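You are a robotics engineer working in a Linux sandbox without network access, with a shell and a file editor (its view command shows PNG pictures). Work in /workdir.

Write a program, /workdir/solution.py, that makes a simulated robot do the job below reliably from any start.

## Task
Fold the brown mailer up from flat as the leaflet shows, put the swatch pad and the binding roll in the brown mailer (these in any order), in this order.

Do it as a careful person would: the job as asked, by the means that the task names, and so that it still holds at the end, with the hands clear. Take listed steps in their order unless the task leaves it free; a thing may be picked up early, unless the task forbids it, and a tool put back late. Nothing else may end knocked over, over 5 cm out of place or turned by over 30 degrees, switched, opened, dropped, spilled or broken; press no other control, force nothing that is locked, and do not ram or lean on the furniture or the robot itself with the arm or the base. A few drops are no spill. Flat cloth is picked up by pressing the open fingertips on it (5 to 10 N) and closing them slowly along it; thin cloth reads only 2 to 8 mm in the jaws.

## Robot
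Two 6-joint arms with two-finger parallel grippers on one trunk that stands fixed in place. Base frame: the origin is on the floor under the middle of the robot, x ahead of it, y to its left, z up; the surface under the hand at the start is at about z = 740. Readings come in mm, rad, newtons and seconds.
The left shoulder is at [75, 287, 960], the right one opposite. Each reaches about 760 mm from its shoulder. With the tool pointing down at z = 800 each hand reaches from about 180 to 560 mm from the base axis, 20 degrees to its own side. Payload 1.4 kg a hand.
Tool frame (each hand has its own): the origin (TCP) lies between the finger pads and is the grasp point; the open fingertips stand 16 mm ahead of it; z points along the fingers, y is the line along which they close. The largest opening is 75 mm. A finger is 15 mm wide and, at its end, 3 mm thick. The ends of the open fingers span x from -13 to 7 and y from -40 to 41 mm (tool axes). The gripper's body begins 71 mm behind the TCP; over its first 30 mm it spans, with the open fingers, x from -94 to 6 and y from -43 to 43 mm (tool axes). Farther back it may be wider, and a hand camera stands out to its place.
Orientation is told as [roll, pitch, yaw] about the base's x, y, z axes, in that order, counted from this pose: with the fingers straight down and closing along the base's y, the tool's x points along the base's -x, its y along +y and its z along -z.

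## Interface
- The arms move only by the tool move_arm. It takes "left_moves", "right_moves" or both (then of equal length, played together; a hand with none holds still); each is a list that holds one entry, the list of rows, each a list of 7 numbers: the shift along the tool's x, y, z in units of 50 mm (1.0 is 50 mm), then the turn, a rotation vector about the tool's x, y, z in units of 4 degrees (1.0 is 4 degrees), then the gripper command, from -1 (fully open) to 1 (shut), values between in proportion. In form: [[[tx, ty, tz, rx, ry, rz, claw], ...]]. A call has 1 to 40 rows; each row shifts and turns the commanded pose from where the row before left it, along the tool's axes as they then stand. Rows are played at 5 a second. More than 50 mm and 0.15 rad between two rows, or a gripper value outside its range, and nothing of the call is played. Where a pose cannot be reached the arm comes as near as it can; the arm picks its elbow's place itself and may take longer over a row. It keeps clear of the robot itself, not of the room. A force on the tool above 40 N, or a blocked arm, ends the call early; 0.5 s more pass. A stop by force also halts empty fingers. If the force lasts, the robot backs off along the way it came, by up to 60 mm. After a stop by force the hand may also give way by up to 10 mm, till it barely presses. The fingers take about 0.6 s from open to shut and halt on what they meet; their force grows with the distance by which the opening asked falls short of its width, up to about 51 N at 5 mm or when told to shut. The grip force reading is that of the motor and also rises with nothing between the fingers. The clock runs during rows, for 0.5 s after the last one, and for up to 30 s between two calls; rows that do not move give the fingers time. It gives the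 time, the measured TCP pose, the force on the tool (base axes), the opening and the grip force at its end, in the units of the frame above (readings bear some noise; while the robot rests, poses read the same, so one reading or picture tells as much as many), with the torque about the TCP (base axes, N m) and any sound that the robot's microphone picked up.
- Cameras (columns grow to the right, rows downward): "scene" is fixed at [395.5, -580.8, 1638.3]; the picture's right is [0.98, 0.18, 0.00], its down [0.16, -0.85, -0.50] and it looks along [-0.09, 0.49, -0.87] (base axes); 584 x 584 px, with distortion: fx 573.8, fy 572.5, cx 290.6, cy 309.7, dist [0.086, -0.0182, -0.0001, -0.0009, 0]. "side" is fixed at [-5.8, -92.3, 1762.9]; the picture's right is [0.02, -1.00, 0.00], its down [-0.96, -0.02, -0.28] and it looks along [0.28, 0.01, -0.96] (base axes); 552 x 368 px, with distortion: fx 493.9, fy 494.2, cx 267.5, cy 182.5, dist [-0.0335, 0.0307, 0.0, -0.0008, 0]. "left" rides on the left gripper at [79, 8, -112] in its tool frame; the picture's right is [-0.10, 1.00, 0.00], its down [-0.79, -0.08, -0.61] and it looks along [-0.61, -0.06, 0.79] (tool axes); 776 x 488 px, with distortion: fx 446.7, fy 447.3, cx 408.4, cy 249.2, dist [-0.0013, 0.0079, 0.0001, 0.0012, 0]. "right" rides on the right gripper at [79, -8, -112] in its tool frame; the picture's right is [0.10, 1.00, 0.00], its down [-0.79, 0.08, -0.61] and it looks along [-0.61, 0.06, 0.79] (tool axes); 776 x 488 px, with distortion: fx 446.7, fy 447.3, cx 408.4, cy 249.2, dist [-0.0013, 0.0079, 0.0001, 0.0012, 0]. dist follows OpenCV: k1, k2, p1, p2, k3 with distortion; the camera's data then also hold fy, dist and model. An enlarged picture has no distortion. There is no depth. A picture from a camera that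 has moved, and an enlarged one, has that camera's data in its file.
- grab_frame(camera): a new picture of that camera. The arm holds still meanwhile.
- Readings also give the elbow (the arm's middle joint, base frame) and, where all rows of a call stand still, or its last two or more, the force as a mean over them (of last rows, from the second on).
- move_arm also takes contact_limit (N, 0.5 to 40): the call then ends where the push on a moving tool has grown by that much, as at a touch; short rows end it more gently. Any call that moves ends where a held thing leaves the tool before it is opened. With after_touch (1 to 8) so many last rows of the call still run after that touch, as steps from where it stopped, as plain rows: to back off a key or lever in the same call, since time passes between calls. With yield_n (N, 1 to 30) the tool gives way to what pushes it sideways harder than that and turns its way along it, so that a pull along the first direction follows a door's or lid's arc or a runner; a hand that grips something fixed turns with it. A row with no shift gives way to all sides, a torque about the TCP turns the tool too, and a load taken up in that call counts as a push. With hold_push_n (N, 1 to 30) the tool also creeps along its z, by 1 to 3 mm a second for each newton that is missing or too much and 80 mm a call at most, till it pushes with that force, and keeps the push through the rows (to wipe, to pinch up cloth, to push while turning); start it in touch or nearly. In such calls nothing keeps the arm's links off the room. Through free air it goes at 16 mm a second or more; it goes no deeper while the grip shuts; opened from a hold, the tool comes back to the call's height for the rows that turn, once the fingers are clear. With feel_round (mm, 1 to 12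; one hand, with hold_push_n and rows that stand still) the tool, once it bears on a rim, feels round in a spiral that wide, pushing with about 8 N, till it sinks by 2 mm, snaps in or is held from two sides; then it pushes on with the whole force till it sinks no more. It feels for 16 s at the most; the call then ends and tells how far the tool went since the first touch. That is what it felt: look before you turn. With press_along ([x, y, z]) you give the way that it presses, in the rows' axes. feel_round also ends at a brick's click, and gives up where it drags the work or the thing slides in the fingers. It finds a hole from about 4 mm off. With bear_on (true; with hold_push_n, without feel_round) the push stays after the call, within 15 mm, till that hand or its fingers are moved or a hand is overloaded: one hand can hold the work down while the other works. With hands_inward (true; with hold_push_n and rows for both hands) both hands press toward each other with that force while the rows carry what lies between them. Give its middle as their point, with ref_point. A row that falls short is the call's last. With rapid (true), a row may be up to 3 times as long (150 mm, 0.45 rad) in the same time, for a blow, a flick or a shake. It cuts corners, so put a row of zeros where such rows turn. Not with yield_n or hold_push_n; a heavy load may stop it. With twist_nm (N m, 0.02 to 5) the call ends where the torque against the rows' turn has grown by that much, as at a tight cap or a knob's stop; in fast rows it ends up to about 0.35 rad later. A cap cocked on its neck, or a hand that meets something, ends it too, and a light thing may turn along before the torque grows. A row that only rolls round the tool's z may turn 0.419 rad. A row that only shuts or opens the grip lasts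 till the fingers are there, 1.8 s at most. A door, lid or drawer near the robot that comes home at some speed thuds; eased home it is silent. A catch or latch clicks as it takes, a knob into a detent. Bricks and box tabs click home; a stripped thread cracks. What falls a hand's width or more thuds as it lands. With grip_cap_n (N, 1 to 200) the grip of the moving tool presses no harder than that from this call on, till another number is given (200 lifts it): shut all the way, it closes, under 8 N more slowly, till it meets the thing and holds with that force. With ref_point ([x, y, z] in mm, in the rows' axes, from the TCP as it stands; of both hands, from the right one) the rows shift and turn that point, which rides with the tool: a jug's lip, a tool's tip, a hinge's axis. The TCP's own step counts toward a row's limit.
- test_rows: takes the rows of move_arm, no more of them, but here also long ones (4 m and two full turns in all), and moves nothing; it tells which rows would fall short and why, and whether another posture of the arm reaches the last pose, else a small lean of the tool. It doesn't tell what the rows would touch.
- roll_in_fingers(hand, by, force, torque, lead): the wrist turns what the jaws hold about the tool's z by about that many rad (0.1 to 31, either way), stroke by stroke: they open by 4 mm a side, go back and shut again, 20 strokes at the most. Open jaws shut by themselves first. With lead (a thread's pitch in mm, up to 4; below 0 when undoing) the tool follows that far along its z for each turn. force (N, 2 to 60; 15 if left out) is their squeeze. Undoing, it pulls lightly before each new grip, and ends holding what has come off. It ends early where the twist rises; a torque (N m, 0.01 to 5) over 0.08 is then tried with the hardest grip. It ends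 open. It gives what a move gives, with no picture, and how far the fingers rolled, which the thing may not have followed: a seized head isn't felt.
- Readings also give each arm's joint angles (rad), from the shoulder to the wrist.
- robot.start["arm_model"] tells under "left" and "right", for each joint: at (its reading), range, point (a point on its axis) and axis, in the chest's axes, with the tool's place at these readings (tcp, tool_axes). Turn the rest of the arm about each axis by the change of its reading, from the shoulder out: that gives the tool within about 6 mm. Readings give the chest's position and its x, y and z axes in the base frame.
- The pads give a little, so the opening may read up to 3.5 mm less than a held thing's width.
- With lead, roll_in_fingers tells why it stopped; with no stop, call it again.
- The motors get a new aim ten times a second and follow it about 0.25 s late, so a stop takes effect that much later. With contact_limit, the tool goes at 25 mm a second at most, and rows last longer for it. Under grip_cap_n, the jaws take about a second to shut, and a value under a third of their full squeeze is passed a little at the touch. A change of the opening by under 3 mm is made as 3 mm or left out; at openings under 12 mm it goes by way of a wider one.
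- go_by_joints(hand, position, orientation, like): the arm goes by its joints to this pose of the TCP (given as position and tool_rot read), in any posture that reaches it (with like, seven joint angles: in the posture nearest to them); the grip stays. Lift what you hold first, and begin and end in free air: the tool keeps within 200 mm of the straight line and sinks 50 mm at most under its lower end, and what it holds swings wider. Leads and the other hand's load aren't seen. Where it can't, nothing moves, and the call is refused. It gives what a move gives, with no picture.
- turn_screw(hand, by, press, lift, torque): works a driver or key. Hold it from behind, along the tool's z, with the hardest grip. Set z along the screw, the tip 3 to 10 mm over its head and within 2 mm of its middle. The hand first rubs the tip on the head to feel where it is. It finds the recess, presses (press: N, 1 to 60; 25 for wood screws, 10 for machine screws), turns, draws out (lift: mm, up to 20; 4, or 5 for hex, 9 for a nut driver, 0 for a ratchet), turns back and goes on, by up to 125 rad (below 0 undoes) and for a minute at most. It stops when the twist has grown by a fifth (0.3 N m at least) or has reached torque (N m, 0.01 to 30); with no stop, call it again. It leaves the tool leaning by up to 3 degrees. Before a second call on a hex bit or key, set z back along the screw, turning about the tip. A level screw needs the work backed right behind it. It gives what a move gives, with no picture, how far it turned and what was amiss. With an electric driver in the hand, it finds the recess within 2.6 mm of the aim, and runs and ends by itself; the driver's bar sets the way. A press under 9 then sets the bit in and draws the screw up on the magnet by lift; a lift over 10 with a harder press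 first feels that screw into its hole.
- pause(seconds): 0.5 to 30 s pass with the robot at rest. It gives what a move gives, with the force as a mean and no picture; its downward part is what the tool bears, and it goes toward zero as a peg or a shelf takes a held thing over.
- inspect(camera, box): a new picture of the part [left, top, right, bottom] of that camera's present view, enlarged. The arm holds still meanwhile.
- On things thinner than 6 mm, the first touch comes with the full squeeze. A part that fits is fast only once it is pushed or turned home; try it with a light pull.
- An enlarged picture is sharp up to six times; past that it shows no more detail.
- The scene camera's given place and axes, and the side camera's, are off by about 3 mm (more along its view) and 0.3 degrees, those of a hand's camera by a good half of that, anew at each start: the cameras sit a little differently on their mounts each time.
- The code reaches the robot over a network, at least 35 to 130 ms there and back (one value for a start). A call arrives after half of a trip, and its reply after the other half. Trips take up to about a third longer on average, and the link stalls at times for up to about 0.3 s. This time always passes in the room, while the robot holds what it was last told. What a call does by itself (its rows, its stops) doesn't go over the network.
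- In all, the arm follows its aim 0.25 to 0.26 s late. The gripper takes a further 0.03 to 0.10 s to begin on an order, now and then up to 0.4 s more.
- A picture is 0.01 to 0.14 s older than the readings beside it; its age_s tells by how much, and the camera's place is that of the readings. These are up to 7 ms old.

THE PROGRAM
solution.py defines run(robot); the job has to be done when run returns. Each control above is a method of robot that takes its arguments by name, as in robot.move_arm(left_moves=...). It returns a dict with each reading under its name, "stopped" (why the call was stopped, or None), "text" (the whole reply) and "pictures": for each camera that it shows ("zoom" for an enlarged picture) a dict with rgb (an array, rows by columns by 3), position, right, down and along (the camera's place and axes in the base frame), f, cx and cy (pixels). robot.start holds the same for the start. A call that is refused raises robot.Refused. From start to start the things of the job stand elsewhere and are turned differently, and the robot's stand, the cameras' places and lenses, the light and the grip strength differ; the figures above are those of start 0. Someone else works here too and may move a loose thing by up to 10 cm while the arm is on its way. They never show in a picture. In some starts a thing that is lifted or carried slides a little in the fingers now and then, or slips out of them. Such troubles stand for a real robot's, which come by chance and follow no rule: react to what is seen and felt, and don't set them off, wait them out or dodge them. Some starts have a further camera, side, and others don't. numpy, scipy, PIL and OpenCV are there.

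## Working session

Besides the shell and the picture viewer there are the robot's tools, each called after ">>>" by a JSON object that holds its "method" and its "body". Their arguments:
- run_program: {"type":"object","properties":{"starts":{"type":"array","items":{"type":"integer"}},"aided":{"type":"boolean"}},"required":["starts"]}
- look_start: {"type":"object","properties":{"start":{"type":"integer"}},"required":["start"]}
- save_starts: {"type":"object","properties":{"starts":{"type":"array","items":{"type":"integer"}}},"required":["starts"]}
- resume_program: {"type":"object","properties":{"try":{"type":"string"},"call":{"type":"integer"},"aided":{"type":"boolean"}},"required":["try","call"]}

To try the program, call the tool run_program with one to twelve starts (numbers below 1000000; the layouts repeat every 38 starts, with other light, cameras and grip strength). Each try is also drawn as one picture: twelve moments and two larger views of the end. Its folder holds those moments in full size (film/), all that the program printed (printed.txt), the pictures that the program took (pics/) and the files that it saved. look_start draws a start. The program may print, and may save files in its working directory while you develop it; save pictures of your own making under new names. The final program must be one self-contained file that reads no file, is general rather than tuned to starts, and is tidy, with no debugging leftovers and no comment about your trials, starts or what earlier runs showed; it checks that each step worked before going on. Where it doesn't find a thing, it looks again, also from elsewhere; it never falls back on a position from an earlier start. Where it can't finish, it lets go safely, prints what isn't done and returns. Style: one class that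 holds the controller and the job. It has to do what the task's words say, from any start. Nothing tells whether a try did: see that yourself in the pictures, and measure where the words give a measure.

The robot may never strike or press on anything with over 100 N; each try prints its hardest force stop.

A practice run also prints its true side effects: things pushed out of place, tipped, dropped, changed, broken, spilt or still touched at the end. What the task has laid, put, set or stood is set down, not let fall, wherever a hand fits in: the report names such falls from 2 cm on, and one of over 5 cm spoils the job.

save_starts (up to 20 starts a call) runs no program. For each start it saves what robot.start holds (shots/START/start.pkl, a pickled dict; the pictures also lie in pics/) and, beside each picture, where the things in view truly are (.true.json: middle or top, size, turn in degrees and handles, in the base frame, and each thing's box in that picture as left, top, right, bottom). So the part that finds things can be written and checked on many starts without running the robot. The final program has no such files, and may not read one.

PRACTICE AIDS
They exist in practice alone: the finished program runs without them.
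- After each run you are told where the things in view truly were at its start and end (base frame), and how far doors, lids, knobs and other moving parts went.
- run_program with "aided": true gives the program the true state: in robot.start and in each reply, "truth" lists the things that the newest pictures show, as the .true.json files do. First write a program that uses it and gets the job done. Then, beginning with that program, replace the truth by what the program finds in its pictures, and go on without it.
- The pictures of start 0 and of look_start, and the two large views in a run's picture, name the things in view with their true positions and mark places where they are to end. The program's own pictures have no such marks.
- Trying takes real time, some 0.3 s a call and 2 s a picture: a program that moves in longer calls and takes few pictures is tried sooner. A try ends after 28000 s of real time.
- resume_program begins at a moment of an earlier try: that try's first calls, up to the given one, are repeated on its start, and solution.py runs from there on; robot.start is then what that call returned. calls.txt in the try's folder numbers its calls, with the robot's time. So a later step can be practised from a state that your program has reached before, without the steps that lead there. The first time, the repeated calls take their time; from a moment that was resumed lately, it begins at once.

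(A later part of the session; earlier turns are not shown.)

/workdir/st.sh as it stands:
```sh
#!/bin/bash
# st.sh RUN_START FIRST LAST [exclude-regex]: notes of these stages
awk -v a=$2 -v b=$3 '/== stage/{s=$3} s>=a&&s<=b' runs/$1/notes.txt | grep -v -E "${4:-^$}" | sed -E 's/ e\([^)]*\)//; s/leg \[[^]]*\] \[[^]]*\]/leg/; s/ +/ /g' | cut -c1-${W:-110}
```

```bash
cd /workdir && cat src/a_head.py src/a3_room.py src/harness.py
```

```text
"""Folds the mailer up from its flat blank and packs the swatch pad and the binding roll.

Lengths are in mm, forces in N and angles in degrees, except for joint angles. Moves are
written in the mailer's frame: u toward the lid, v toward the moving hand's own side, z up.
"""
import re
from collections import namedtuple
from contextlib import suppress
from functools import lru_cache, partial
from itertools import cycle, product

import cv2
import numpy as np
from scipy.optimize import least_squares
from scipy.spatial import ConvexHull, cKDTree
from scipy.spatial.transform import Rotation

HANDS = ('left', 'right')
SIDE = {'left': 1, 'right': -1}
OTHER = {'left': 'right', 'right': 'left'}
TABLE = 740.0
TABLE_COLOUR, CARD_COLOUR = (82, 102, 123), (184, 154, 119)
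CARD = 2.8
JAWS = 75.0
UP = np.array([0.0, 0.0, 1.0])
TIP = (0, 0, 16)
FINGERS_DOWN = np.diag([-1.0, 1.0, -1.0])

# The arm: link lengths, joint ranges, the motors' stiffness (N m / rad) and the joints' sag
# beyond the motors (degrees / N m).
UPPER_ARM, FOREARM, FOREARM_KINK, WRIST = 264.0, 252.2, 0.2408, 74.0
WRIST_TO_TCP, WRIST_MOTOR = np.array([43.8, 0.0, 166.4]), 50.0
JOINT_MIN = np.array([-2.58, -1.53, 0.035, -1.535, -1.535, -2.059])
JOINT_MAX = np.array([2.58, 2.05, 3.05, 1.535, 1.535, 2.059])
STIFFNESS = np.array([300.0, 330.0, 400.0, 17.0, 15.0, 9.0])
SAG = np.array([0.07, 0.075, 0.02, 0.55, 0.7, 0.7])

# A hand may not come nearer to the robot than this x while it is below this z.
CHEST_FRONT, CHEST_TOP = 162.0, 876.0

# The likely size of each error of an arm: joint zeros, sag and play of the joints,
# turn and shift of the arm's foot, turn and shift of the hand's camera.
ARM_ERRORS = np.r_[[2.5] * 6, 1e-3, 0.02, 0.03, 0.2, 0.25, 0.2, [1e-3] * 3, 0.3, 0.2, 0.2,
                   1, 1, 0.4, 6, 6, 5, [0.2] * 3, 1.5, 1.5, 2]

# The places, and the tool's yaw, roll and lean, from which the hands view the flat blank.
SURVEY = (((-30, 150, 170), (0, 0, -5)), ((0, 160, 110), (0, -12, 20)),
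          ((-10, 120, 100), (0, 35, 10)), ((40, 120, 120), (40, 45, -10)),
          ((0, 140, 150), (35, 10, 0)), ((10, 90, 120), (-10, 20, 35)),
          ((-10, 140, 150), (-45, 0, 5)), ((-40, 110, 100), (-80, -15, 30)),
          ((0, 130, 120), (-95, -45, 5)), ((40, 140, 110), (-90, 20, 0)),
          ((20, 170, 170), (-85, 0, -10)))

# How a hand sweeps an ear in: the ear's angle, the tool's yaw, roll and lean, and the place of
# the fingertips along and up the ear.
EAR_PATHS = {
    ('left', 'back'): ((-44, 77, 40, -18, 52, 39), (0, 36, 50, -4, 48, 36), (50, 30, 57, 6, 43, 25),
                       (100, 24, 52, 22, 40, 24), (158, 37, 52, 30, 41, 23)),
    ('right', 'back'): ((-40, 91, 41, -18, 52, 41), (0, 83, 31, -13, 48, 39),
                        (50, 72, 29, -19, 43, 25), (100, 38, 51, -4, 40, 24),
                        (158, 37, 52, 30, 41, 23)),
    ('left', 'front'): ((-32, 79, 7, -39, 50, 24), (0, 66, 21, -34, 47, 22),
                        (50, 33, 26, -33, 43, 22), (100, 53, 23, -34, 40, 23),
                        (158, 62, 3, -41, 41, 22)),
    ('right', 'front'): ((-32, -98, -33, 34, 51, 22), (0, -107, -44, 31, 48, 22),
                         (50, -111, -36, 34, 43, 22), (100, -64, 18, 42, 41, 22),
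                         (158, -86, 16, 48, 41, 22))}

# From where the right hand looks for the things: x, how far right of the mailer, yaw and lean.
LOOKOUTS = ((390, 290, 90, -25), (330, 330, 0, -12), (400, 400, 60, -10), (290, 230, 90, -15),
            (450, 300, 110, -10))

# Where a fingertip may press on the flat blank to drag it.
DRAG_SPOTS = ((-93, 92), (-90, 130), (-35, 132), (0, 92), (35, 132), (92, 130), (93, 92))

# The things to pack, in the order in which they go in: length, width and height.
ROLL, PAD = 'binding roll', 'swatch pad'
THINGS = {ROLL: (54, 54, 32), PAD: (93, 53, 25)}

# One waypoint: the tool point `ref` goes to `point`, and the tool pushes there with `push`.
Step = namedtuple('Step', 'point turn opening push ref speed rows',
                  defaults=(None, None, (0, 0, 0), TIP, 30, 1))
Order = namedtuple('Order', 'place turn opening')
Push = namedtuple('Push', 'force ref')
NO_PUSH = Push(np.zeros(3), np.zeros(3))
Panel = namedtuple('Panel', 'parent hinge axis corners')
View = namedtuple('View', 'position axes focal centre dist colour card table')
Edges = namedtuple('Edges', 'chosen flat pixels across')
Fit = namedtuple('Fit', 'view pose angles edges pose_doubt angle_doubt')


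class Trouble(Exception):
    """A step did not work."""


def vec(*values):
    return np.array(values, float)


def spin(vector):
    """The rotation matrix of a rotation vector in degrees."""
    return cv2.Rodrigues(np.radians(np.asarray(vector, float)))[0]


def spin_of(matrix):
    return Rotation.from_matrix(matrix).as_rotvec(degrees=True)


def tool(yaw, roll=0, lean=0):
    """Fingers down, then leaned toward the camera, rolled toward the +y finger and yawed."""
    return spin((0, 0, yaw)) @ spin((-roll, 0, 0)) @ spin((0, -lean, 0)) @ FINGERS_DOWN


OVERVIEW = Step((-70, 220, 150), tool(-20, 5, 8))
BESIDE_LID = Step((40, 225, 140), tool(-10, 20, 10))
BOX_VIEW = Step((-20, 185, 165), tool(-90), JAWS)
WALL_VIEWS = {'front': Step((-35, 205, 135), tool(-90, 0, 5), JAWS),
              'back': Step((-50, 205, 135), tool(-90, 0, 5), 0)}

# How one hand pins the floor while the other works.
HOLDS = {'back': Step(vec(-26, 55, 5), tool(-100, -50, 8), 0, vec(0, 0, -18)),
         'front': Step(vec(-12, 40, 5), tool(-10, 0, 20), 50, vec(-4, 0, -24)),
         'right ears': Step(vec(26, 40, 5), tool(-8, 0, 37), 50, vec(-4, 0, -24)),
         'left side': Step(vec(15, 40, 5), tool(-32, 0, 42), 50, vec(0, 0, -22)),
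         'right side': Step(vec(8, 36, 5), tool(-20, 0, 36), 50, vec(0, 0, -22))}


def drawn_back(step, far, up):
    """The step, taken back along the fingers and raised."""
    return step._replace(point=step.point - far * step.turn[:, 2] + up * UP)


def blend(x, table):
    """Interpolates the rows of a table whose first column is x."""
    table = np.array(table, float)
    return np.array([np.interp(x, table[:, 0], column) for column in table[:, 1:].T])


def subdivide(orders):
    """The orders, with more put between them wherever one row of move_arm would be too long."""
    close = orders[:1]
    for last, order in zip(orders, orders[1:]):
        shift, swing = order.place - last.place, spin_of(last.turn.T @ order.turn)
        count = int(max(np.linalg.norm(shift) / 49, np.linalg.norm(swing) / 8.5)) + 1
        close += [Order(last.place + shift * part, last.turn @ spin(swing * part), order.opening)
                  for part in np.arange(1, count) / count] + [order]
    return close


def row_between(last, order):
    return np.r_[(order.place - last.place) @ last.turn / 50, spin_of(last.turn.T @ order.turn) / 4,
                 np.clip(1 - 2 * order.opening / JAWS, -1, 1)].round(7).tolist()


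def inside(corners, points):
    """Which points lie in a convex polygon."""
    edges = np.roll(corners, -1, 0) - corners
    sides = (edges[:, 0] * (points[..., None, 1] - corners[:, 1])
             - edges[:, 1] * (points[..., None, 0] - corners[:, 0]))
    return (sides >= 0).all(-1) | (sides <= 0).all(-1)


def mailer_panels():
    """The panels of the flat blank, each with the hinge that joins it to its parent."""
    def across(*half):
        return np.array(half + tuple((u, -v) for u, v in half[::-1]), float)

    panels = {
        'floor': Panel(None, None, None, across((-64, 103.3), (64, 103.3))),
        'front': Panel('floor', (-64, 0), (0, 1), across((-122, 101.4), (-64, 101.4))),
        'back': Panel('floor', (64, 0), (0, -1), across((64, 101.4), (122, 101.4))),
        'lid': Panel('back', (122, 0), (0, -1), across((122, 93), (247, 93))),
        'tuck': Panel('lid', (247, 0), (0, -1),
                      across((247, 88), (278, 88), (288, 85), (295.5, 77), (299, 65)))}
    ear = [(67, 100), (120, 100), (117.7, 135), (104, 161), (70, 161), (67, 157)]
    wing = [(126, 92), (129, 104), (138, 117), (155, 129.5), (178, 142), (223, 142), (240, 92)]
    for hand, s in SIDE.items():
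        for name, parent, hinge, corners in (
                ('front ear', 'front', 100, [(-u, v) for u, v in ear]),
                ('back ear', 'back', 100, ear),
                ('wing', 'lid', 92, wing),
                ('outer', 'floor', 103.3,
                 [(-65.4, 103.3), (65.4, 103.3), (65.4, 161.3), (-65.4, 161.3)]),
                ('top', f'{hand} outer', 161.3,
                 [(-65.4, 161.3), (65.4, 161.3), (62, 168), (-62, 168)]),
                ('inner', f'{hand} top', 168, [(-62, 168), (62, 168), (58.7, 225), (-58.7, 225)]),
                ('back tab', f'{hand} inner', 225,
                 [(22, 225), (47, 225), (45.5, 228), (23.5, 228)]),
                ('front tab', f'{hand} inner', 225,
                 [(-22, 225), (-47, 225), (-45.5, 228), (-23.5, 228)])):
            panels[f'{hand} {name}'] = Panel(parent, (0, s * hinge), (s, 0),
                                             np.array(corners) * (1.0, s))
    return panels


PANELS = mailer_panels()


def fold(angles):
    """Each panel's turn and shift from the flat blank, for the given crease angles."""
    frames = {'floor': (np.eye(3), np.zeros(3))}
    for name, panel in list(PANELS.items())[1:]:
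        turn = spin(vec(*panel.axis, 0) * angles.get(name, 0))
        hinge = vec(*panel.hinge, CARD / 2)
        parent_turn, parent_shift = frames[panel.parent]
        frames[name] = parent_turn @ turn, parent_shift + parent_turn @ (hinge - turn @ hinge)
    return frames


def touch(names, angles, spot, turn):
    """Where the tip is when the shut fingers bear on the panels' outside, over a flat spot."""
    back = np.arange(66.0)
    half = np.interp(back, (0, 10, 25, 45, 65), (2.5, 4, 7, 14, 22))
    finger = np.vstack([np.c_[x, y, -back] for x in (5.5 + 0 * back, -6 - back)
                        for y in (half, -half)])
    panel_turn, panel_shift = fold(angles)[names[0]]
    finger = finger @ turn.T @ panel_turn + (*spot, 0)
    over = np.any([inside(PANELS[name].corners, finger) for name in names], 0)
    return panel_turn @ (*spot, -finger[over, 2].max()) + panel_shift


def cells(xs, ys, z):
    return np.stack(np.broadcast_arrays(xs[:, None], ys, z), -1)


def seek_thing(view, name, centre, far):
    """The pose of the thing that best matches a view within that far, and how well (0 to 1)."""
    ticks = np.arange(-far - 60, far + 61, 2.0)
    plane = cells(centre[0] + ticks, centre[1] + ticks, TABLE + THINGS[name][2])
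    colour = sample(view.colour, project(view, plane))
    (red, green, blue), chroma = cv2.split(colour), chroma_of(colour)
    white = np.clip((green - 115) / 40, 0, 1) * (chroma < 0.1) * ((chroma > -0.1) | (green > 190))
    navy = (blue > 1.3 * green) & (green < 125) & (green < 1.3 * red)
    offsets = cells(*[np.arange(-60, 61, 2.0)] * 2, 0)

    def match(mask, *parts):
        template = sum(weight * where / where.sum() for weight, where in parts)
        return cv2.matchTemplate(np.float32(mask), np.float32(template), cv2.TM_CCORR)

    def roll_scores(_):
        radius = np.linalg.norm(offsets, axis=-1)
        return match((red > 1.5 * green) & (red > 1.3 * blue), (-0.3, radius < 11),
                     (1, (radius > 15) & (radius < 27)), (-0.5, (radius > 28) & (radius < 34)))

    def pad_scores(yaw):
        along, across, _ = np.moveaxis(abs(offsets @ spin((0, 0, yaw))), -1, 0)
        beyond = np.maximum(along - 46.5, across - 26.5)
        band = (beyond < 0) & (along < 17)
        ends = match(white, (1, (beyond < 0) & (along > 18)), (-0.3, band),
                     (-0.6, (beyond > 1) & (beyond < 7)))
        return ends * np.minimum(match(navy, (4, band)), 1)

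    yaws = np.arange(0, 180, 4 if far < 150 else 10) if name == PAD else [0]
    scores = np.array(list(map(pad_scores if name == PAD else roll_scores, yaws)))
    best, row, column = np.unravel_index(scores.argmax(), scores.shape)
    return vec(*plane[row + 30, column + 30, :2], yaws[best]), scores.max()


def filled(corners):
    """Points spread over a convex polygon and along its rim."""
    corners, grid = np.array(corners, float), lattice((330, 10), (330, 10))
    rim = [np.linspace(a, b, int(np.linalg.norm(b - a) / 8) + 1, endpoint=False)
           for a, b in zip(corners, np.roll(corners, -1, 0))]
    return np.pad(np.vstack([grid[inside(corners, grid)], *rim]), ((0, 0), (0, 1)))


def moved(points, pose):
    """The points of something that lies on the table at x, y and yaw, in the base frame."""
    return points @ spin((0, 0, pose[2])).T + (pose[0], pose[1], TABLE)


def piled(points, heights):
    return np.vstack([points + height * UP for height in heights])


def nearness(area, pose, points, margin):
    """How far each point comes inside this margin round an area of the mailer's frame."""
    local = (points - (pose[0], pose[1], TABLE)) @ spin((0, 0, pose[2]))
    return np.maximum(margin - area.query(local, distance_upper_bound=margin)[0], 0)


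@lru_cache
def hand_balls(opening):
    """Balls that enclose a hand: their centres in the tool's frame, and their radii."""
    finger = ((0, -3, 12, 6), (-3, -2.5, -6, 9), (-19, -2.5, -6, 9), (-7, 1, -29, 13),
              (-36, 1, -29, 13), (-12, 5, -56, 18), (-40, 5, -56, 18), (-68, 5, -56, 18))
    balls = np.array([(x, s * (opening / 2 + y), z, r) for x, y, z, r in finger for s in (1, -1)]
                     + [(x, y, -85, 22) for x in (-75, -18) for y in (-22, 22)]
                     + [(-44, 0, -135, 32), (-44, 0, -180, 40), (86, 0, -124, 24)])
    return balls[:, :3], balls[:, 3]


HAND_HULL = np.vstack([np.linspace((x, s * y, z), (far_x, s * far_y, far_z), 6) for s in (1, -1)
                       for x, y, z, far_x, far_y, far_z in ((7, 43, 16, 8, 68, -68),
                                                            (-13, 43, 16, -94, 68, -68),
                                                            (104, 20, -112, 100, 20, -135))])
PANEL_POINTS = [filled(panel.corners) for panel in PANELS.values()]
FOOTPRINTS = {ROLL: filled([27 * spin((0, 0, angle))[0, :2] for angle in range(0, 360, 30)]),
              PAD: filled([(46.5, 26.5), (46.5, -26.5), (-46.5, -26.5), (-46.5, 26.5)])}

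# Areas of the mailer's frame: the flat blank, where the hands sweep no higher than the things
# before and while the right side is raised, where they come near anything taller, where the
# finished box goes, and the corners of what has to lie on the table.
BLANK = cKDTree(np.vstack(PANEL_POINTS))
LOW_SWEEP = cKDTree(np.vstack([BLANK.data, filled([(-30, 100), (-30, -240), (-66, -240), (-135, -165),
                                                   (-170, -100), (-170, 100)])]))
SIDE_SWEEP = cKDTree(filled([(66, -100), (62, -230), (25, -290), (-50, -290), (-66, -230),
                             (-66, -100)]))
HIGH_SWEEP = cKDTree(filled([(58, 180), (58, -180), (38, -312), (-130, -318), (-190, -250),
                             (-190, 250), (-130, 318), (38, 312)]))
PACKING_ROOM = filled([(-90, 100), (-90, -130), (40, -130), (110, -185), (300, -185), (300, 100)])
FOOTING = np.array([(u, v, 0) for u, v in ((-64, 103), (-64, -103), (0, 235), (0, -235), (200, 0))])


def chest_gap(place, turn):
    """How far a hand could still move toward the robot; the chest's upper edge is bevelled."""
    x, _, z = (place + HAND_HULL @ turn.T).T
    return (x - CHEST_FRONT + 4 * np.maximum(z - CHEST_TOP, 0)).min()


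def card_points(pose, angles):
    return np.vstack([points @ turn.T + shift
                      for points, turn, shift in zip(PANEL_POINTS, *placed(pose, angles))])


def map_table(views, known):
    """The table's edges, the spots where something unknown stands, and these with a margin."""
    def solid(mask):
        mask = cv2.morphologyEx(np.uint8(mask), cv2.MORPH_OPEN, np.ones((3, 3)))
        _, parts, sizes, _ = cv2.connectedComponentsWithStats(mask)
        return (mask > 0) & (sizes[parts, cv2.CC_STAT_AREA] > 50)

    spots = cells(np.arange(60, 860, 5.0), np.arange(-560, 640, 5.0), TABLE)
    seen = bare = 0
    for view in views:
        near = np.linalg.norm(spots - view.position, axis=-1) < 2.6 * (view.position[2] - TABLE)
        colour = sample(view.colour, project(view, spots))
        bluest = np.percentile(np.append(chroma_of(view.colour)[view.table > 0], 0), 25)
        table = (sample(view.table, project(view, spots)) > 0.5) & (chroma_of(colour) < 0.55 * bluest)
        seen += near & (table | (colour[..., 1] > 75))
        bare += near & table
    covered = cKDTree(known).query(spots, distance_upper_bound=15)[0] < 15
    sure = solid((bare > 1) & (bare > 0.6 * seen))
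    _, parts = cv2.connectedComponents(np.uint8(sure | covered))
    edges = ConvexHull(spots[sure & np.isin(parts, parts[covered])][:, :2]).equations
    open_edges = edges[(edges[:, 0] < 0.15) & (edges[:, 1] > -0.15)]
    taken = solid((bare < 0.3 * seen) & ~covered & (inset(open_edges, spots) > 12))
    return edges, spots[taken], spots[cv2.dilate(np.uint8(taken), np.ones((5, 5))) > 0]


def inset(edges, points):
    """How far points lie inside the table's edges."""
    return -(points[..., :2] @ edges[:, :2].T + edges[:, 2]).max(-1)


import pickle, glob, builtins, time, traceback, os
np.set_printoptions(precision=1,suppress=True,linewidth=200)
def print(*a):
    with open('notes.txt','a') as f: builtins.print(*a,file=f)
TN={'tuck flap':'tuck','front wall':'front','back wall':'back','lid':'lid'}
for _s in HANDS:
    for _n,_k in [('outer wall','outer'),('wall top','top'),('inner wall','inner'),('front ear','front ear'),('back ear','back ear'),('lid wing','wing')]: TN[f'{_s} {_n}']=f'{_s} {_k}'
MID={'floor':(0,0),'back':(92.9,0),'front':(-92.9,0),'lid':(184.3,0)}
for _s,_k in SIDE.items(): MID.update({_s+' back ear':(91.8,128.4*_k),_s+' front ear':(-91.8,128.4*_k),_s+' inner':(0,196.4*_k),_s+' outer':(0,132.4*_k),_s+' top':(0,164.8*_k),_s+' wing':(186.1,113.4*_k)})
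def short(n): return n if ' ' not in n else n[0].upper()+''.join(w[0] for w in n.split()[1:])
def truth_of(truth):
    C={};an={}
    for t in truth or []:
        if t['name'].startswith('brown') and 'centre' in t:
            n=TN.get(t['name'][13:],'floor');C[n]=t['centre']
            if 'now' in t: an[n]=t['now']
            if n=='floor': fl=t
    return C,an
def plain(x):
    if hasattr(x,'_fields'): return {'__nt':type(x).__name__,'v':[plain(a) for a in x]}
    if isinstance(x,dict): return {k:plain(v) for k,v in x.items()}
    if isinstance(x,(list,tuple)): return type(x)(plain(v) for v in x)
    return x.copy() if isinstance(x,np.ndarray) else x
def unplain(x):
    if isinstance(x,dict): return globals()[x['__nt']](*map(unplain,x['v'])) if '__nt' in x else {k:unplain(v) for k,v in x.items()}
    if isinstance(x,(list,tuple)): return type(x)(unplain(v) for v in x)
    return x
class Spy:
    def __init__(s,robot): s.r=robot;s.start=robot.start;s.angles={};s.C={};s.T={};s.feed(robot.start)
    def feed(s,r):
        if r.get('truth'):
            s.C,an=truth_of(r['truth']);s.angles.update(an);s.T.update({t['name']:t for t in r['truth']})
        return r
    def pose(s):
        F=fold(s.angles);ks=[k for k in MID if k in s.C and abs((F[k][0]@vec(*MID[k],1.4)+F[k][1])[2]+740-s.C[k][2])<2.5]
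        if len(ks)<3: return None
        a=np.array([(F[k][0]@vec(*MID[k],1.4)+F[k][1])[:2] for k in ks]);b=np.array([s.C[k][:2] for k in ks]);a0,b0=a-a.mean(0),b-b.mean(0)
        y=np.degrees(np.arctan2((a0[:,0]*b0[:,1]-a0[:,1]*b0[:,0]).sum(),(a0*b0).sum()))
        return np.r_[b.mean(0)-spin((0,0,y))[:2,:2]@a.mean(0),y]
    def __getattr__(s,n):
        f=getattr(s.r,n);return (lambda **k:s.feed(f(**k))) if callable(f) and n!='Refused' else f
class Dev(MailerJob):
    gauge=None;use_truth=False
    def __init__(s,robot):
        if robot.start['clock']>0: robot.start={**robot.start,**robot.pause(seconds=.5),'pictures':pickle.load(open('/workdir/shots/0/start.pkl','rb'))['pictures']}
        super().__init__(Spy(robot));s.log=[];s.states={};s.hand='left';s.seen={}
    KEEP=('stages','lastpic','robot','reading','log','states','seen')
    def checkpoint(s,i):
        s.states[i]=dict({k:plain(v) for k,v in s.__dict__.items() if k not in s.KEEP and not callable(v)},_spy=(dict(s.robot.angles),dict(s.robot.T)),_clock=s.reading['clock'],_pos=[s.read_pose(h)[0] for h in HANDS])
        pickle.dump(s.states,open('states.pkl','wb'));print(f'== stage {i} at {s.reading["clock"]:.1f}')
    def restore(s,t0):
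        for f in sorted(glob.glob('/workdir/runs/*/states.pkl'))[::-1]:
            S=pickle.load(open(f,'rb'))
            for i,d in sorted(S.items()):
                if abs(d['_clock']-t0)<2.5 and sum(np.linalg.norm(p-s.read_pose(h)[0]) for p,h in zip(d['_pos'],HANDS))<3:
                    s.__dict__.update({k:unplain(v) for k,v in d.items() if k[0]!='_' and k!='use_truth'});s.robot.angles={**d['_spy'][0],**s.robot.angles};s.robot.T={**d['_spy'][1],**s.robot.T}
                    s.home=s.home if s.home.any() else s.pose;s.order={h:Order(*o[:2],s.opening[h]) for h,o in s.order.items()};s.states={k:v for k,v in S.items() if k<i};print('resumed',f,i);return i
        raise SystemExit('no state')
    def picture(s,c):
        s.lastpic=super().picture(c);return s.lastpic
    def shoot(s,hand):
        shot=super().shoot(hand);p=s.lastpic;v=s.sight(hand,shot)
        s.log.append(dict(cam=hand,pic=p,tag=f"{s.reading['clock']:.0f}",posture=shot[0],mount=shot[1][:2],view=v[:2],pose=s.pose.copy(),angles=dict(s.angles),tpose=s.tpose(),tangles=dict(s.robot.angles),T=dict(s.robot.T),clock=s.reading['clock'],reading={k:v for k,v in s.reading.items() if k not in('pictures','text','truth')}))
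        return shot
    def tpose(s):
        t=s.robot.pose()
        return t if t is None or s.gauge is None else s.gauged(t)
    def gauged(s,t): return (t-s.gauge[0])@spin((0,0,s.gauge[1][2]-s.gauge[0][2])).T+s.gauge[1]
    def saw(s,name,pose,score):
        t=s.robot.T.get(name);e=''
        if t and s.gauge is not None:
            e=pose-s.gauged(vec(*t['centre'][:2],t.get('yaw',0)));e[2]=(e[2]+90)%180-90 if name==PAD else 0;e=f"err{e.round().astype(int)} z{t['centre'][2]:.0f}"+f" tilt{t.get('tilt')}"*bool(t.get('tilt'))
        print(f'   saw{len(s.log)-1} {name[-4:]} {pose.round().astype(int)} {score:.2f} {e}')
    def play(s,rows,**k):
        s.hand=list(rows)[0];super().play(rows,**k)
    def survey(s):
        t=time.process_time();r=super().survey();tp=s.robot.pose()
        if tp is not None: s.gauge=tp,s.pose.copy()
        print('survey',s.pose,'gauge',None if tp is None else s.pose-tp,'cpu',round(time.process_time()-t));return r
    def note(s,text):
        h=s.hand;_,ax,_=s.frame(h);an=s.robot.angles;tp=s.tpose()
        ch=' '.join(f'{short(k)}={v:.0f}' for k,v in an.items() if abs(v-s.seen.get(k,0))>=1.5);s.seen.update({k:v for k,v in an.items() if abs(v-s.seen.get(k,0))>=1.5})
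        mv='' if tp is None or np.abs((tp-s.pose)/(2.5,2.5,1)).max()<1 else f'M{np.r_[(tp-s.pose)[:2]@spin((0,0,tp[2]))[:2,:2],tp[2]-s.pose[2]].round().astype(int)}'
        if s.robot.C.get('floor',(0,0,0))[2]>743: mv+=f" UP{s.robot.C['floor'][2]-741:.0f}"
        err=(s.true_pose(h)[0]+s.true_pose(h)[1]@TIP-s.aim[h][0]-s.aim[h][1]@TIP)@ax
        f=lambda a:','.join(f'{x:.0f}' for x in a)
        o=vec(*s.reading[HANDS[h=='left']+'_wrist_force'])
        if np.linalg.norm(o)>28 or 8<np.linalg.norm(o)<11: mv+=f' H({f(o)})'
        print(f"[{s.reading['clock']:.0f}] {text}: {h[0]}({f(s.tip(h))}) e({f(err)}) F({f(vec(*s.reading[h+'_wrist_force'])@ax)}) g{s.width(h):.0f}/{s.reading[h+'_finger_force']:.0f} {ch} {mv} {'CLICK'*s.reading['text'].count('click')}".replace('-0,','0,').replace('-0)','0)'))
    def look(s,hand,*creases,**k):
        f=super().look(hand,*creases,**k);s.hand=hand;s.log[-1].update(creases=creases,k=k);tp=s.tpose()
        s.note(f"look{len(s.log)-1} n{len(f.edges.chosen)} a{agreement(*f[:3]):.2f} "+' '.join(f'{short(c)}:{s.angles[c]:.0f}/{s.robot.angles.get(c,0):.0f}' for c in creases))
        return f
def run(robot):
    t0=robot.start['clock'];j=Dev(robot);first=j.restore(t0) if t0>0 else 0
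    try:
        setup(j)
        for i,st in enumerate(j.stages()):
            if first<=i<=LAST: j.checkpoint(i);st()
        j.checkpoint(min(LAST+1,i+1))
    except Exception as e:
        tb=traceback.extract_tb(e.__traceback__);print('EXC',type(e).__name__,str(e)[:200],[f'{t.name}:{t.lineno}' for t in tb[1:]][:6])
        for j.hand in HANDS: j.note('end')
    pickle.dump(plain(j.log),open('log.pkl','wb'))
```

```bash
cd /workdir && ./st.sh 124_start16 0 1 | head -50; ls runs | tail -12
```

```text
== stage 0 at 0.0
survey [329.3 192.8 -4.2] gauge [ 4.1 13.8 2.8] cpu 44
[63] TROUBLE the right hand cannot reach [ 372. -111. 885.]: l(-69,220,148) F(1,0,0) g75/0 
[67] TROUBLE the right hand cannot reach [357. 13. 886.]: r(-153,190,152) F(0,1,0) g75/0 M[-51 8 -9] 
[76] TROUBLE the right hand cannot reach [357. 13. 886.]: r(-70,220,148) F(3,-2,0) g75/0 M[-51 8 -9] 
[84] TROUBLE the right hand cannot reach [357. 13. 886.]: r(-70,219,149) F(2,-2,0) g75/0 M[-51 8 -9] 
[92] TROUBLE the right hand cannot reach [357. 13. 886.]: r(-70,219,150) F(2,-2,-1) g75/0 M[-51 8 -9] 
[101] TROUBLE the right hand cannot reach [357. 13. 886.]: r(-69,217,149) F(3,-2,0) g75/0 M[-51 8 -9] 
[109] TROUBLE the right hand cannot reach [357. 13. 886.]: r(-69,220,149) F(2,-2,0) g75/0 M[-51 8 -9] 
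[116] TROUBLE the right hand cannot reach [357. 13. 886.]: r(-70,218,149) F(3,-1,0) g75/0 M[-51 8 -9] 
[124] TROUBLE the right hand cannot reach [357. 13. 886.]: r(-71,219,150) F(4,-2,1) g75/0 M[-51 8 -9] 
[131] TROUBLE the right hand cannot reach [357. 13. 886.]: r(-72,221,151) F(3,-3,1) g75/0 M[-51 8 -9] 
EXC Trouble the right hand cannot reach [357. 13. 886.] ['persist:1847']
[131] end: l(-71,220,150) F(1,0,1) g75/0 M[-51 8 -9] 
[131] end: r(-72,221,151) F(3,-3,1) g75/0 M[-51 8 -9] 
123_start22
123_start28
123_start31
123_start5
124_start0
124_start1
124_start16
124_start20
124_start22
124_start28
124_start5
124_start7
```

```bash
cd /workdir && W=170 ./st.sh 124_start7 20 24 | head -120
```

```text
== stage 20 at 1392.7
[1395] look91 n145 a0.91 : r(-71,221,151) F(-4,1,-1) g75/0 
[1401] 160,64: r(-8,164,62) F(-1,0,2) g13/0 
[1403] 128,82: r(-6,132,82) F(2,1,0) g13/0 Ro=65 Rt=27 
[1404] 101,89: r(-7,102,91) F(-3,2,-1) g13/0 Ro=81 Rt=31 
[1405] 86,85: r(-7,86,88) F(-2,3,2) g13/0 Ro=88 Rt=38 Ri=13 
[1406] 76,77: r(-7,77,80) F(-2,3,2) g13/0 Rfe=90 Ro=90 Rt=50 Ri=17 
[1408] 93,75: r(-6,97,75) F(3,-3,2) g13/0 Ro=69 Rt=73 Ri=19 
[1409] 107,68: r(-7,118,67) F(4,-1,1) g13/0 Ro=44 Rt=90 
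[1410] 119,58: r(-7,132,56) F(2,-1,1) g13/0 Ro=25 Rt=100 
[1411] 129,47: r(-7,139,46) F(3,-1,3) g13/0 Ro=12 Rt=107 
[1417] held: r(-7,140,45) F(2,0,1) g13/0 Ri=18 
[1418] 145,62: r(-6,154,61) F(3,-1,-1) g13/0 Ro=30 Rt=69 Ri=10 
[1420] 175,70: r(-7,183,69) F(2,-2,-1) g13/0 Rt=62 
[1423] 150,66: r(-8,173,43) F(-1,1,1) g66/0 
[1425] 122,74: r(-7,144,53) F(-2,1,0) g63/0 Ro=50 Rt=65 
[1426] 104,77: r(-6,121,60) F(-1,1,0) g59/0 Ro=59 Rt=70 
[1427] 86,76: r(-7,102,63) F(-2,2,0) g50/1 Ro=71 
[1429] 68,70: r(-7,85,61) F(-1,2,0) g44/1 Ro=90 Rt=67 
[1430] 67,59: r(-9,86,52) F(-2,3,1) g44/0 Ro=88 Rt=89 Ri=12 
[1431] 69,43: r(-9,87,41) F(-4,4,5) g37/1 Rt=99 Ri=25 
[1433] 73,30: r(-7,90,34) F(-3,3,4) g32/1 Ri=44 
[1434] 85,23: r(-6,95,31) F(0,-2,10) g21/5 Ro=90 Ri=60 
[1438] pinch: r(-5,93,31) F(-3,4,12) g17/47 Rt=84 Ri=79 
[1445] TROUBLE a move ended early (stopped in row 1 (left hand): the force on the tool passed its limit at 40 N (the readings are from after the stop); the commanded pose
[1459] look92 n165 a0.84 : l(-61,216,151) F(0,0,0) g50/0 back=89 Ri=108 
[1467] hold: l(10,34,11) F(-6,4,25) g50/0 M[ 4 -3 0] 
[1467] look93 n149 a0.94 : r(-73,217,148) F(5,-1,1) g22/0 
[1472] 150,66: r(-6,171,40) F(-1,1,0) g66/0 
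[1475] 122,74: r(-8,139,51) F(1,0,0) g63/0 
[1476] 104,77: r(-8,118,59) F(-2,1,0) g58/0 
[1477] 86,76: r(-9,97,63) F(-1,0,-2) g50/0 
[1479] 68,70: r(-9,86,58) F(0,4,3) g45/1 Rt=63 Ri=63 
[1480] 67,59: r(-10,88,48) F(-3,3,1) g44/1 Ro=84 
[1481] 69,43: r(-11,89,37) F(-2,4,2) g36/1 Ro=86 Rt=69 Ri=68 
[1483] 73,30: r(-10,89,29) F(-4,4,1) g33/1 Ro=89 Rt=75 Ri=73 
[1484] 85,23: r(-8,96,25) F(4,-2,0) g23/1 Rt=81 Ri=82 
[1489] pinch: r(-13,99,17) F(2,1,4) g8/51 back=87 Rt=71 Ri=110 M[ 3 -1 0] 
[1493] regrip: r(-12,100,16) F(1,-1,2) g9/23 M[ 3 -1 0] 
[1494] slide26: r(-11,99,10) F(1,-2,26) g9/24 Rt=80 Ri=100 M[ 3 -1 0] CLICKCLICK
[1507] press14: r(-3,96,65) F(0,-1,18) g0/39 front=89 Lt=81 back=89 Rt=94 Ri=86 M[ 3 -1 0] 
[1509] press22: r(-5,95,62) F(-1,0,26) g0/39 M[ 3 -1 0] 
[1513] look94 n166 a0.95 : r(-72,217,149) F(-2,0,0) g0/39 lid=0 
== stage 21 at 1513.4
[1516] slid: l(7,37,12) F(-3,5,17) g50/0 
[1517] slid: l(10,37,12) F(-2,6,15) g49/0 M[10 9 2] 
[1518] slid: l(9,36,13) F(0,7,11) g50/0 M[13 15 4] 
[1520] slid: l(8,36,13) F(-3,6,15) g49/0 M[13 14 4] 
[1521] slid: l(8,36,13) F(-2,4,16) g49/0 M[13 14 4] 
[1526] look95 n224 a0.97 : l(-67,211,151) F(0,1,-1) g50/0 M[3 1 0] 
[1528] look96 n209 a0.99 : r(-72,219,147) F(-4,0,0) g0/39 M[2 3 0] 
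== stage 22 at 1528.0
[1528] plan 124 [29, (60, 0, 21), array([409.3, 166.3, 63.6])]: r(-72,219,147) F(-4,0,0) g0/39 M[2 3 0] 
 saw97 roll [292 -31 0] 0.86 err[ 2 -2 0] z756
[1536] at: r(-181,104,8) F(1,-1,1) g75/0 M[1 3 0] 
[1539] grip: r(-181,104,8) F(1,-1,0) g53/25 M[1 3 0] 
[1545] over: r(-6,-46,93) F(-6,4,-1) g53/24 M[1 3 0] 
[1553] down -2: r(-5,-48,11) F(0,0,6) g53/25 M[0 3 0] 
 saw98 roll [413 176 0] 0.80 err[4 3 0] z759
== stage 23 at 1557.5
[1558] plan 54 [29, (0, 0, 21), array([438.7, 98.1, 18.6])]: r(-27,-25,104) F(4,-3,1) g65/0 lid=-2 M[-3 4 -3] 
 saw99 pad [290 83 80] 0.51 err[ -1 17 -10] z766 tilt90
[1567] plan 54 [29, (0, 0, 21), array([438.7, 98.1, 18.6])]: r(-148,14,94) F(2,-2,0) g74/0 M[-3 4 -3] 
 saw100 pad [294 89 104] 0.45 err[ 3 23 14] z766 tilt90
[1573] plan 54 [29, (0, 0, 21), array([438.7, 98.1, 18.6])]: r(-157,15,91) F(3,-2,-1) g74/0 M[-3 4 -3] 
 saw101 pad [288 81 88] 0.52 err[-3 15 -2] z766 tilt90
[1578] plan 54 [29, (0, 0, 21), array([438.7, 98.1, 18.6])]: r(-145,11,92) F(-3,2,0) g74/0 M[-3 4 -3] 
 saw102 pad [292 89 76] 0.45 err[ 1 23 -14] z766 tilt90
[1589] at: r(-142,-11,7) F(-1,0,2) g74/0 M[-3 4 -3] 
[1592] grip: r(-143,-11,6) F(0,0,0) g25/22 M[-3 4 -3] 
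[1598] over: r(-2,31,91) F(-3,2,0) g24/25 M[30 89 -4] 
[1604] down 36: r(22,19,46) F(-10,4,34) g24/25 M[ 59 104 -1] 
[1614] down 18: r(-144,-13,24) F(-10,10,32) g24/24 M[ 56 102 -2] 
[1614] TROUBLE something is in the way: r(-144,-13,24) F(-10,10,32) g24/24 M[ 56 102 -2] 
 saw103 roll [ 80 -401 0] 0.00 err[-352 -682 0] z759
 saw103 pad [ 80 -401 0] -0.00 err[-204 -471 -75] z766 tilt90
 saw104 roll [ 526 -401 0] 0.00 err[ 94 -682 0] z759
 saw104 pad [ 600 -211 90] 0.00 err[ 316 -281 15] z766 tilt90
 saw105 roll [ 80 -401 0] 0.00 err[-352 -682 0] z759
 saw105 pad [ 368 -125 40] 0.28 err[ 84 -195 -35] z766 tilt90
 saw106 roll [ 562 -387 0] 0.08 err[ 130 -668 0] z759
 saw106 pad [274 117 90] 0.37 err[-10 47 15] z766 tilt90
 saw107 roll [ 80 -401 0] 0.00 err[-352 -682 0] z759
 saw107 pad [302 71 40] 0.28 err[ 18 1 -35] z766 tilt90
 saw108 roll [ 80 -401 0] 0.00 err[-352 -682 0] z759
 saw108 pad [284 71 40] 0.45 err[ 0 1 -35] z766 tilt90
[1635] TROUBLE the binding roll is not to be seen: r(-76,291,168) F(-3,1,-1) g75/0 M[ 56 102 -2] 
[1640] look109 n135 a0.99 : l(-133,113,152) F(0,-1,0) g50/0 M[ 0 -3 0] 
[1640] plan 400 [0, (0, 0, 21), array([393.9, 16.6, -60. ])]: l(-133,113,152) F(0,-1,0) g50/0 M[ 0 -3 0] 
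 saw110 pad [292 79 88] 0.51 err[ 8 9 13] z766 tilt90
[1646] plan 400 [0, (0, 0, 21), array([393.9, 16.6, -60. ])]: r(-215,118,96) F(3,-3,-2) g75/0 M[ 0 -3 0] 
 saw111 pad [284 81 64] 0.52 err[ 0 11 -11] z766 tilt90
[1652] plan 400 [0, (0, 0, 21), array([393.9, 16.6, -60. ])]: r(-204,111,96) F(5,-2,0) g75/0 M[ 0 -3 0] 
 saw112 pad [290 79 88] 0.51 err[ 6 9 13] z766 tilt90
[1657] plan 400 [0, (0, 0, 21), array([393.9, 16.6, -60. ])]: r(-212,106,94) F(2,-3,0) g75/0 M[ 0 -3 0] 
 saw113 pad [284 79 60] 0.51 err[ 0 9 -15] z766 tilt90
[1662] TROUBLE the hand does not get over the swatch pad: r(-207,111,96) F(-3,3,0) g75/0 M[ 0 -3 0] 
 saw114 roll [ 80 -283 0] 0.00 err[-352 -565 0] z759
 saw114 pad [306 47 10] 0.04 err[ 22 -23 -65] z766 tilt90
 saw115 roll [ 80 -283 0] 0.00 err[-352 -565 0] z759
 saw115 pad [288 85 60] 0.47 err[ 4 15 -15] z766 tilt90
 saw116 roll [436 245 0] 0.27 err[ 4 -37 0] z759
 saw116 pad [288 67 50] 0.33 err[ 4 -3 -25] z766 tilt90
 saw117 roll [ 80 -283 0] 0.00 err[-352 -565 0] z759
 saw117 pad [278 107 70] 0.49 err[-6 37 -5] z766 tilt90
 saw118 roll [ 80 -283 0] 0.00 err[-352 -565 0] z759
 saw118 pad [288 85 60] 0.48 err[ 4 15 -15] z766 tilt90
 saw119 roll [ 80 -283 0] 0.00 err[-352 -565 0] z759
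 saw119 pad [326 75 150] 0.05 err[42 5 75] z766 tilt90
[1681] TROUBLE the binding roll is not to be seen: r(-92,284,130) F(-4,2,-1) g75/0 M[ 0 -3 0] 
[1686] look120 n222 a0.99 : r(-101,239,148) F(3,0,1) g75/0 
[1686] plan 412 [12, (0, 0, 21), array([395.3, 11.7, 0. ])]: r(-101,239,148) F(3,0,1) g75/0 
 saw121 pad [296 89 88] 0.40 err[12 19 13] z766 tilt90
[1692] plan 408 [0, (0, 0, 21), array([395.3, 11.7, -30. ])]: r(-218,89,98) F(4,-3,0) g75/0 
 saw122 pad [284 81 88] 0.48 err[ 0 11 13] z766 tilt90
[1699] at: r(-210,103,7) F(0,0,1) g75/0 
[1702] grip: r(-210,104,5) F(0,0,0) g24/25 
[1708] over: r(-124,202,85) F(2,-2,0) g24/24 
[1716] down -2: r(-123,202,3) F(1,0,4) g24/24 
 saw123 pad [395 12 164] 0.50 err[10 -8 16] z766 tilt90
```

```bash
cd /workdir && grep -n "pad\|plan\|== stage\|TROUBLE" runs/124_start7/notes.txt | cut -c1-170 | head -90
```

```text
1:== stage 0 at 0.0
4:   saw22  pad [410 -47 140] 0.51 err[ 0 -1  3] z752
6:   saw23  pad [408 -49 140] 0.75 err[-2 -3  3] z752
8:   saw24  pad [410 -49 140] 0.72 err[ 0 -3  3] z752
9:== stage 1 at 71.9
11:[72] plan 126 [12, (-180, 0, 21), array([388. , -69.1, -30. ])]: r(-304,261,170) e(1,-1,0) F(1,0,2) g75/0   
12:   saw25  pad [408 -43 136] 0.83 err[-2  3 -1] z752
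17:   saw26  pad [390 -69 152] 0.88 err[-1  2  1] z752
26:== stage 2 at 154.2
41:[193] TROUBLE the crease of the front panel does not stay folded: l(-74,225,151) e(0,1,1) F(2,1,1) g75/0   
61:== stage 3 at 240.8
74:[287] TROUBLE the crease of the back panel does not stay folded: l(-72,220,151) e(-1,0,1) F(2,1,0) g75/0   
96:== stage 4 at 353.2
102:== stage 5 at 395.4
110:== stage 6 at 459.9
122:== stage 7 at 508.2
136:== stage 8 at 575.0
152:== stage 9 at 628.9
167:== stage 10 at 683.0
186:== stage 11 at 759.8
201:== stage 12 at 811.5
207:== stage 13 at 848.6
213:== stage 14 at 883.5
230:== stage 15 at 934.9
259:[1010] TROUBLE the tabs of the left side do not click home: l(-72,222,149) e(-2,2,-1) F(3,0,0) g0/34  M[12 -8 -6] 
286:== stage 16 at 1083.0
289:   saw72  pad [390 -73 150] 0.52 err[-1 -1 -1] z752
291:   saw73  pad [390 -73 150] 0.87 err[-1 -1 -1] z752
292:[1100] plan 129 [12, (-180, -12, 21), array([300. ,  67.2,  90. ])]: r(-173,301,174) e(0,2,4) F(0,1,-1) g74/0  M[-5 -2 -1] 
293:   saw74  pad [388 -69 152] 0.83 err[-3  3  1] z752
298:   saw75  pad [292  85 104] 0.46 err[ 1 19 14] z766 tilt90
299:== stage 17 at 1136.4
301:== stage 18 at 1144.2
303:== stage 19 at 1151.9
320:[1192] TROUBLE the finger does not get under the side: r(-13,211,26) e(-7,3,-4) F(3,0,-3) g75/0   
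339:[1250] TROUBLE the finger does not get under the side: r(-15,213,25) e(-9,5,-5) F(-2,1,1) g75/0   
356:[1306] TROUBLE a move ended early (stopped in row 10 (right hand): the force on the tool passed its limit at 43 N (the readings are from after the stop); the commande
359:[1327] TROUBLE a move ended early (stopped in row 2 (left hand): the force on the tool passed its limit at 40 N (the readings are from after the stop); the commanded 
376:== stage 20 at 1392.7
400:[1445] TROUBLE a move ended early (stopped in row 1 (left hand): the force on the tool passed its limit at 40 N (the readings are from after the stop); the commanded 
419:== stage 21 at 1513.4
427:== stage 22 at 1528.0
428:[1528] plan 124 [29, (60, 0, 21), array([409.3, 166.3,  63.6])]: r(-72,219,147) e(1,1,-3) F(-4,0,0) g0/39  M[2 3 0] 
435:== stage 23 at 1557.5
436:[1558] plan 54 [29, (0, 0, 21), array([438.7,  98.1,  18.6])]: r(-27,-25,104) e(0,-1,-1) F(4,-3,1) g65/0 lid=-2 M[-3  4 -3] 
437:   saw99  pad [290  83  80] 0.51 err[ -1  17 -10] z766 tilt90
438:[1567] plan 54 [29, (0, 0, 21), array([438.7,  98.1,  18.6])]: r(-148,14,94) e(0,-2,1) F(2,-2,0) g74/0  M[-3  4 -3] 
439:   saw100  pad [294  89 104] 0.45 err[ 3 23 14] z766 tilt90
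440:[1573] plan 54 [29, (0, 0, 21), array([438.7,  98.1,  18.6])]: r(-157,15,91) e(0,0,-2) F(3,-2,-1) g74/0  M[-3  4 -3] 
441:   saw101  pad [288  81  88] 0.52 err[-3 15 -2] z766 tilt90
442:[1578] plan 54 [29, (0, 0, 21), array([438.7,  98.1,  18.6])]: r(-145,11,92) e(0,-2,-1) F(-3,2,0) g74/0  M[-3  4 -3] 
443:   saw102  pad [292  89  76] 0.45 err[  1  23 -14] z766 tilt90
449:[1614] TROUBLE something is in the way: r(-144,-13,24) e(-1,-3,12) F(-10,10,32) g24/24  M[ 56 102  -2] 
451:   saw103  pad [  80 -401    0] -0.00 err[-204 -471  -75] z766 tilt90
453:   saw104  pad [ 600 -211   90] 0.00 err[ 316 -281   15] z766 tilt90
455:   saw105  pad [ 368 -125   40] 0.28 err[  84 -195  -35] z766 tilt90
457:   saw106  pad [274 117  90] 0.37 err[-10  47  15] z766 tilt90
459:   saw107  pad [302  71  40] 0.28 err[ 18   1 -35] z766 tilt90
461:   saw108  pad [284  71  40] 0.45 err[  0   1 -35] z766 tilt90
462:[1635] TROUBLE the binding roll is not to be seen: r(-76,291,168) e(2,0,-2) F(-3,1,-1) g75/0  M[ 56 102  -2] 
464:[1640] plan 400 [0, (0, 0, 21), array([393.9,  16.6, -60. ])]: l(-133,113,152) e(-1,0,2) F(0,-1,0) g50/0  M[ 0 -3  0] 
465:   saw110  pad [292  79  88] 0.51 err[ 8  9 13] z766 tilt90
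466:[1646] plan 400 [0, (0, 0, 21), array([393.9,  16.6, -60. ])]: r(-215,118,96) e(-1,1,0) F(3,-3,-2) g75/0  M[ 0 -3  0] 
467:   saw111  pad [284  81  64] 0.52 err[  0  11 -11] z766 tilt90
468:[1652] plan 400 [0, (0, 0, 21), array([393.9,  16.6, -60. ])]: r(-204,111,96) e(0,0,0) F(5,-2,0) g75/0  M[ 0 -3  0] 
469:   saw112  pad [290  79  88] 0.51 err[ 6  9 13] z766 tilt90
470:[1657] plan 400 [0, (0, 0, 21), array([393.9,  16.6, -60. ])]: r(-212,106,94) e(0,-1,-1) F(2,-3,0) g75/0  M[ 0 -3  0] 
471:   saw113  pad [284  79  60] 0.51 err[  0   9 -15] z766 tilt90
472:[1662] TROUBLE the hand does not get over the swatch pad: r(-207,111,96) e(-1,0,0) F(-3,3,0) g75/0  M[ 0 -3  0] 
474:   saw114  pad [306  47  10] 0.04 err[ 22 -23 -65] z766 tilt90
476:   saw115  pad [288  85  60] 0.47 err[  4  15 -15] z766 tilt90
478:   saw116  pad [288  67  50] 0.33 err[  4  -3 -25] z766 tilt90
480:   saw117  pad [278 107  70] 0.49 err[-6 37 -5] z766 tilt90
482:   saw118  pad [288  85  60] 0.48 err[  4  15 -15] z766 tilt90
484:   saw119  pad [326  75 150] 0.05 err[42  5 75] z766 tilt90
485:[1681] TROUBLE the binding roll is not to be seen: r(-92,284,130) e(0,-1,0) F(-4,2,-1) g75/0  M[ 0 -3  0] 
487:[1686] plan 412 [12, (0, 0, 21), array([395.3,  11.7,   0. ])]: r(-101,239,148) e(-1,0,-2) F(3,0,1) g75/0   
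488:   saw121  pad [296  89  88] 0.40 err[12 19 13] z766 tilt90
489:[1692] plan 408 [0, (0, 0, 21), array([395.3,  11.7, -30. ])]: r(-218,89,98) e(-1,-1,4) F(4,-3,0) g75/0   
490:   saw122  pad [284  81  88] 0.48 err[ 0 11 13] z766 tilt90
495:   saw123  pad [395  12 164] 0.50 err[10 -8 16] z766 tilt90
496:[1720] plan 1200 [0, (-180, 0, 21), array([395.3,  11.7, -30. ])]: r(-123,202,103) e(1,0,-2) F(-3,1,0) g65/0   
497:[1720] TROUBLE the swatch pad is out of reach: r(-123,202,103) e(1,0,-2) F(-3,1,0) g65/0   
499:   saw124  pad [382  14 170] 0.05 err[-3 -6 22] z766 tilt90
501:   saw125  pad [388  22 150] 0.56 err[3 2 2] z766 tilt90
503:   saw126  pad [376  26 160] 0.54 err[-9  6 12] z766 tilt90
505:   saw127  pad [376   8 170] 0.04 err[ -9 -12  22] z766 tilt90
507:   saw128  pad [394  20 140] 0.58 err[ 9  0 -8] z766 tilt90
509:   saw129  pad [372  32 160] 0.49 err[-13  12  12] z766 tilt90
510:[1750] TROUBLE the binding roll is not to be seen: r(-91,288,126) e(1,2,-4) F(-4,2,-1) g75/0   
```

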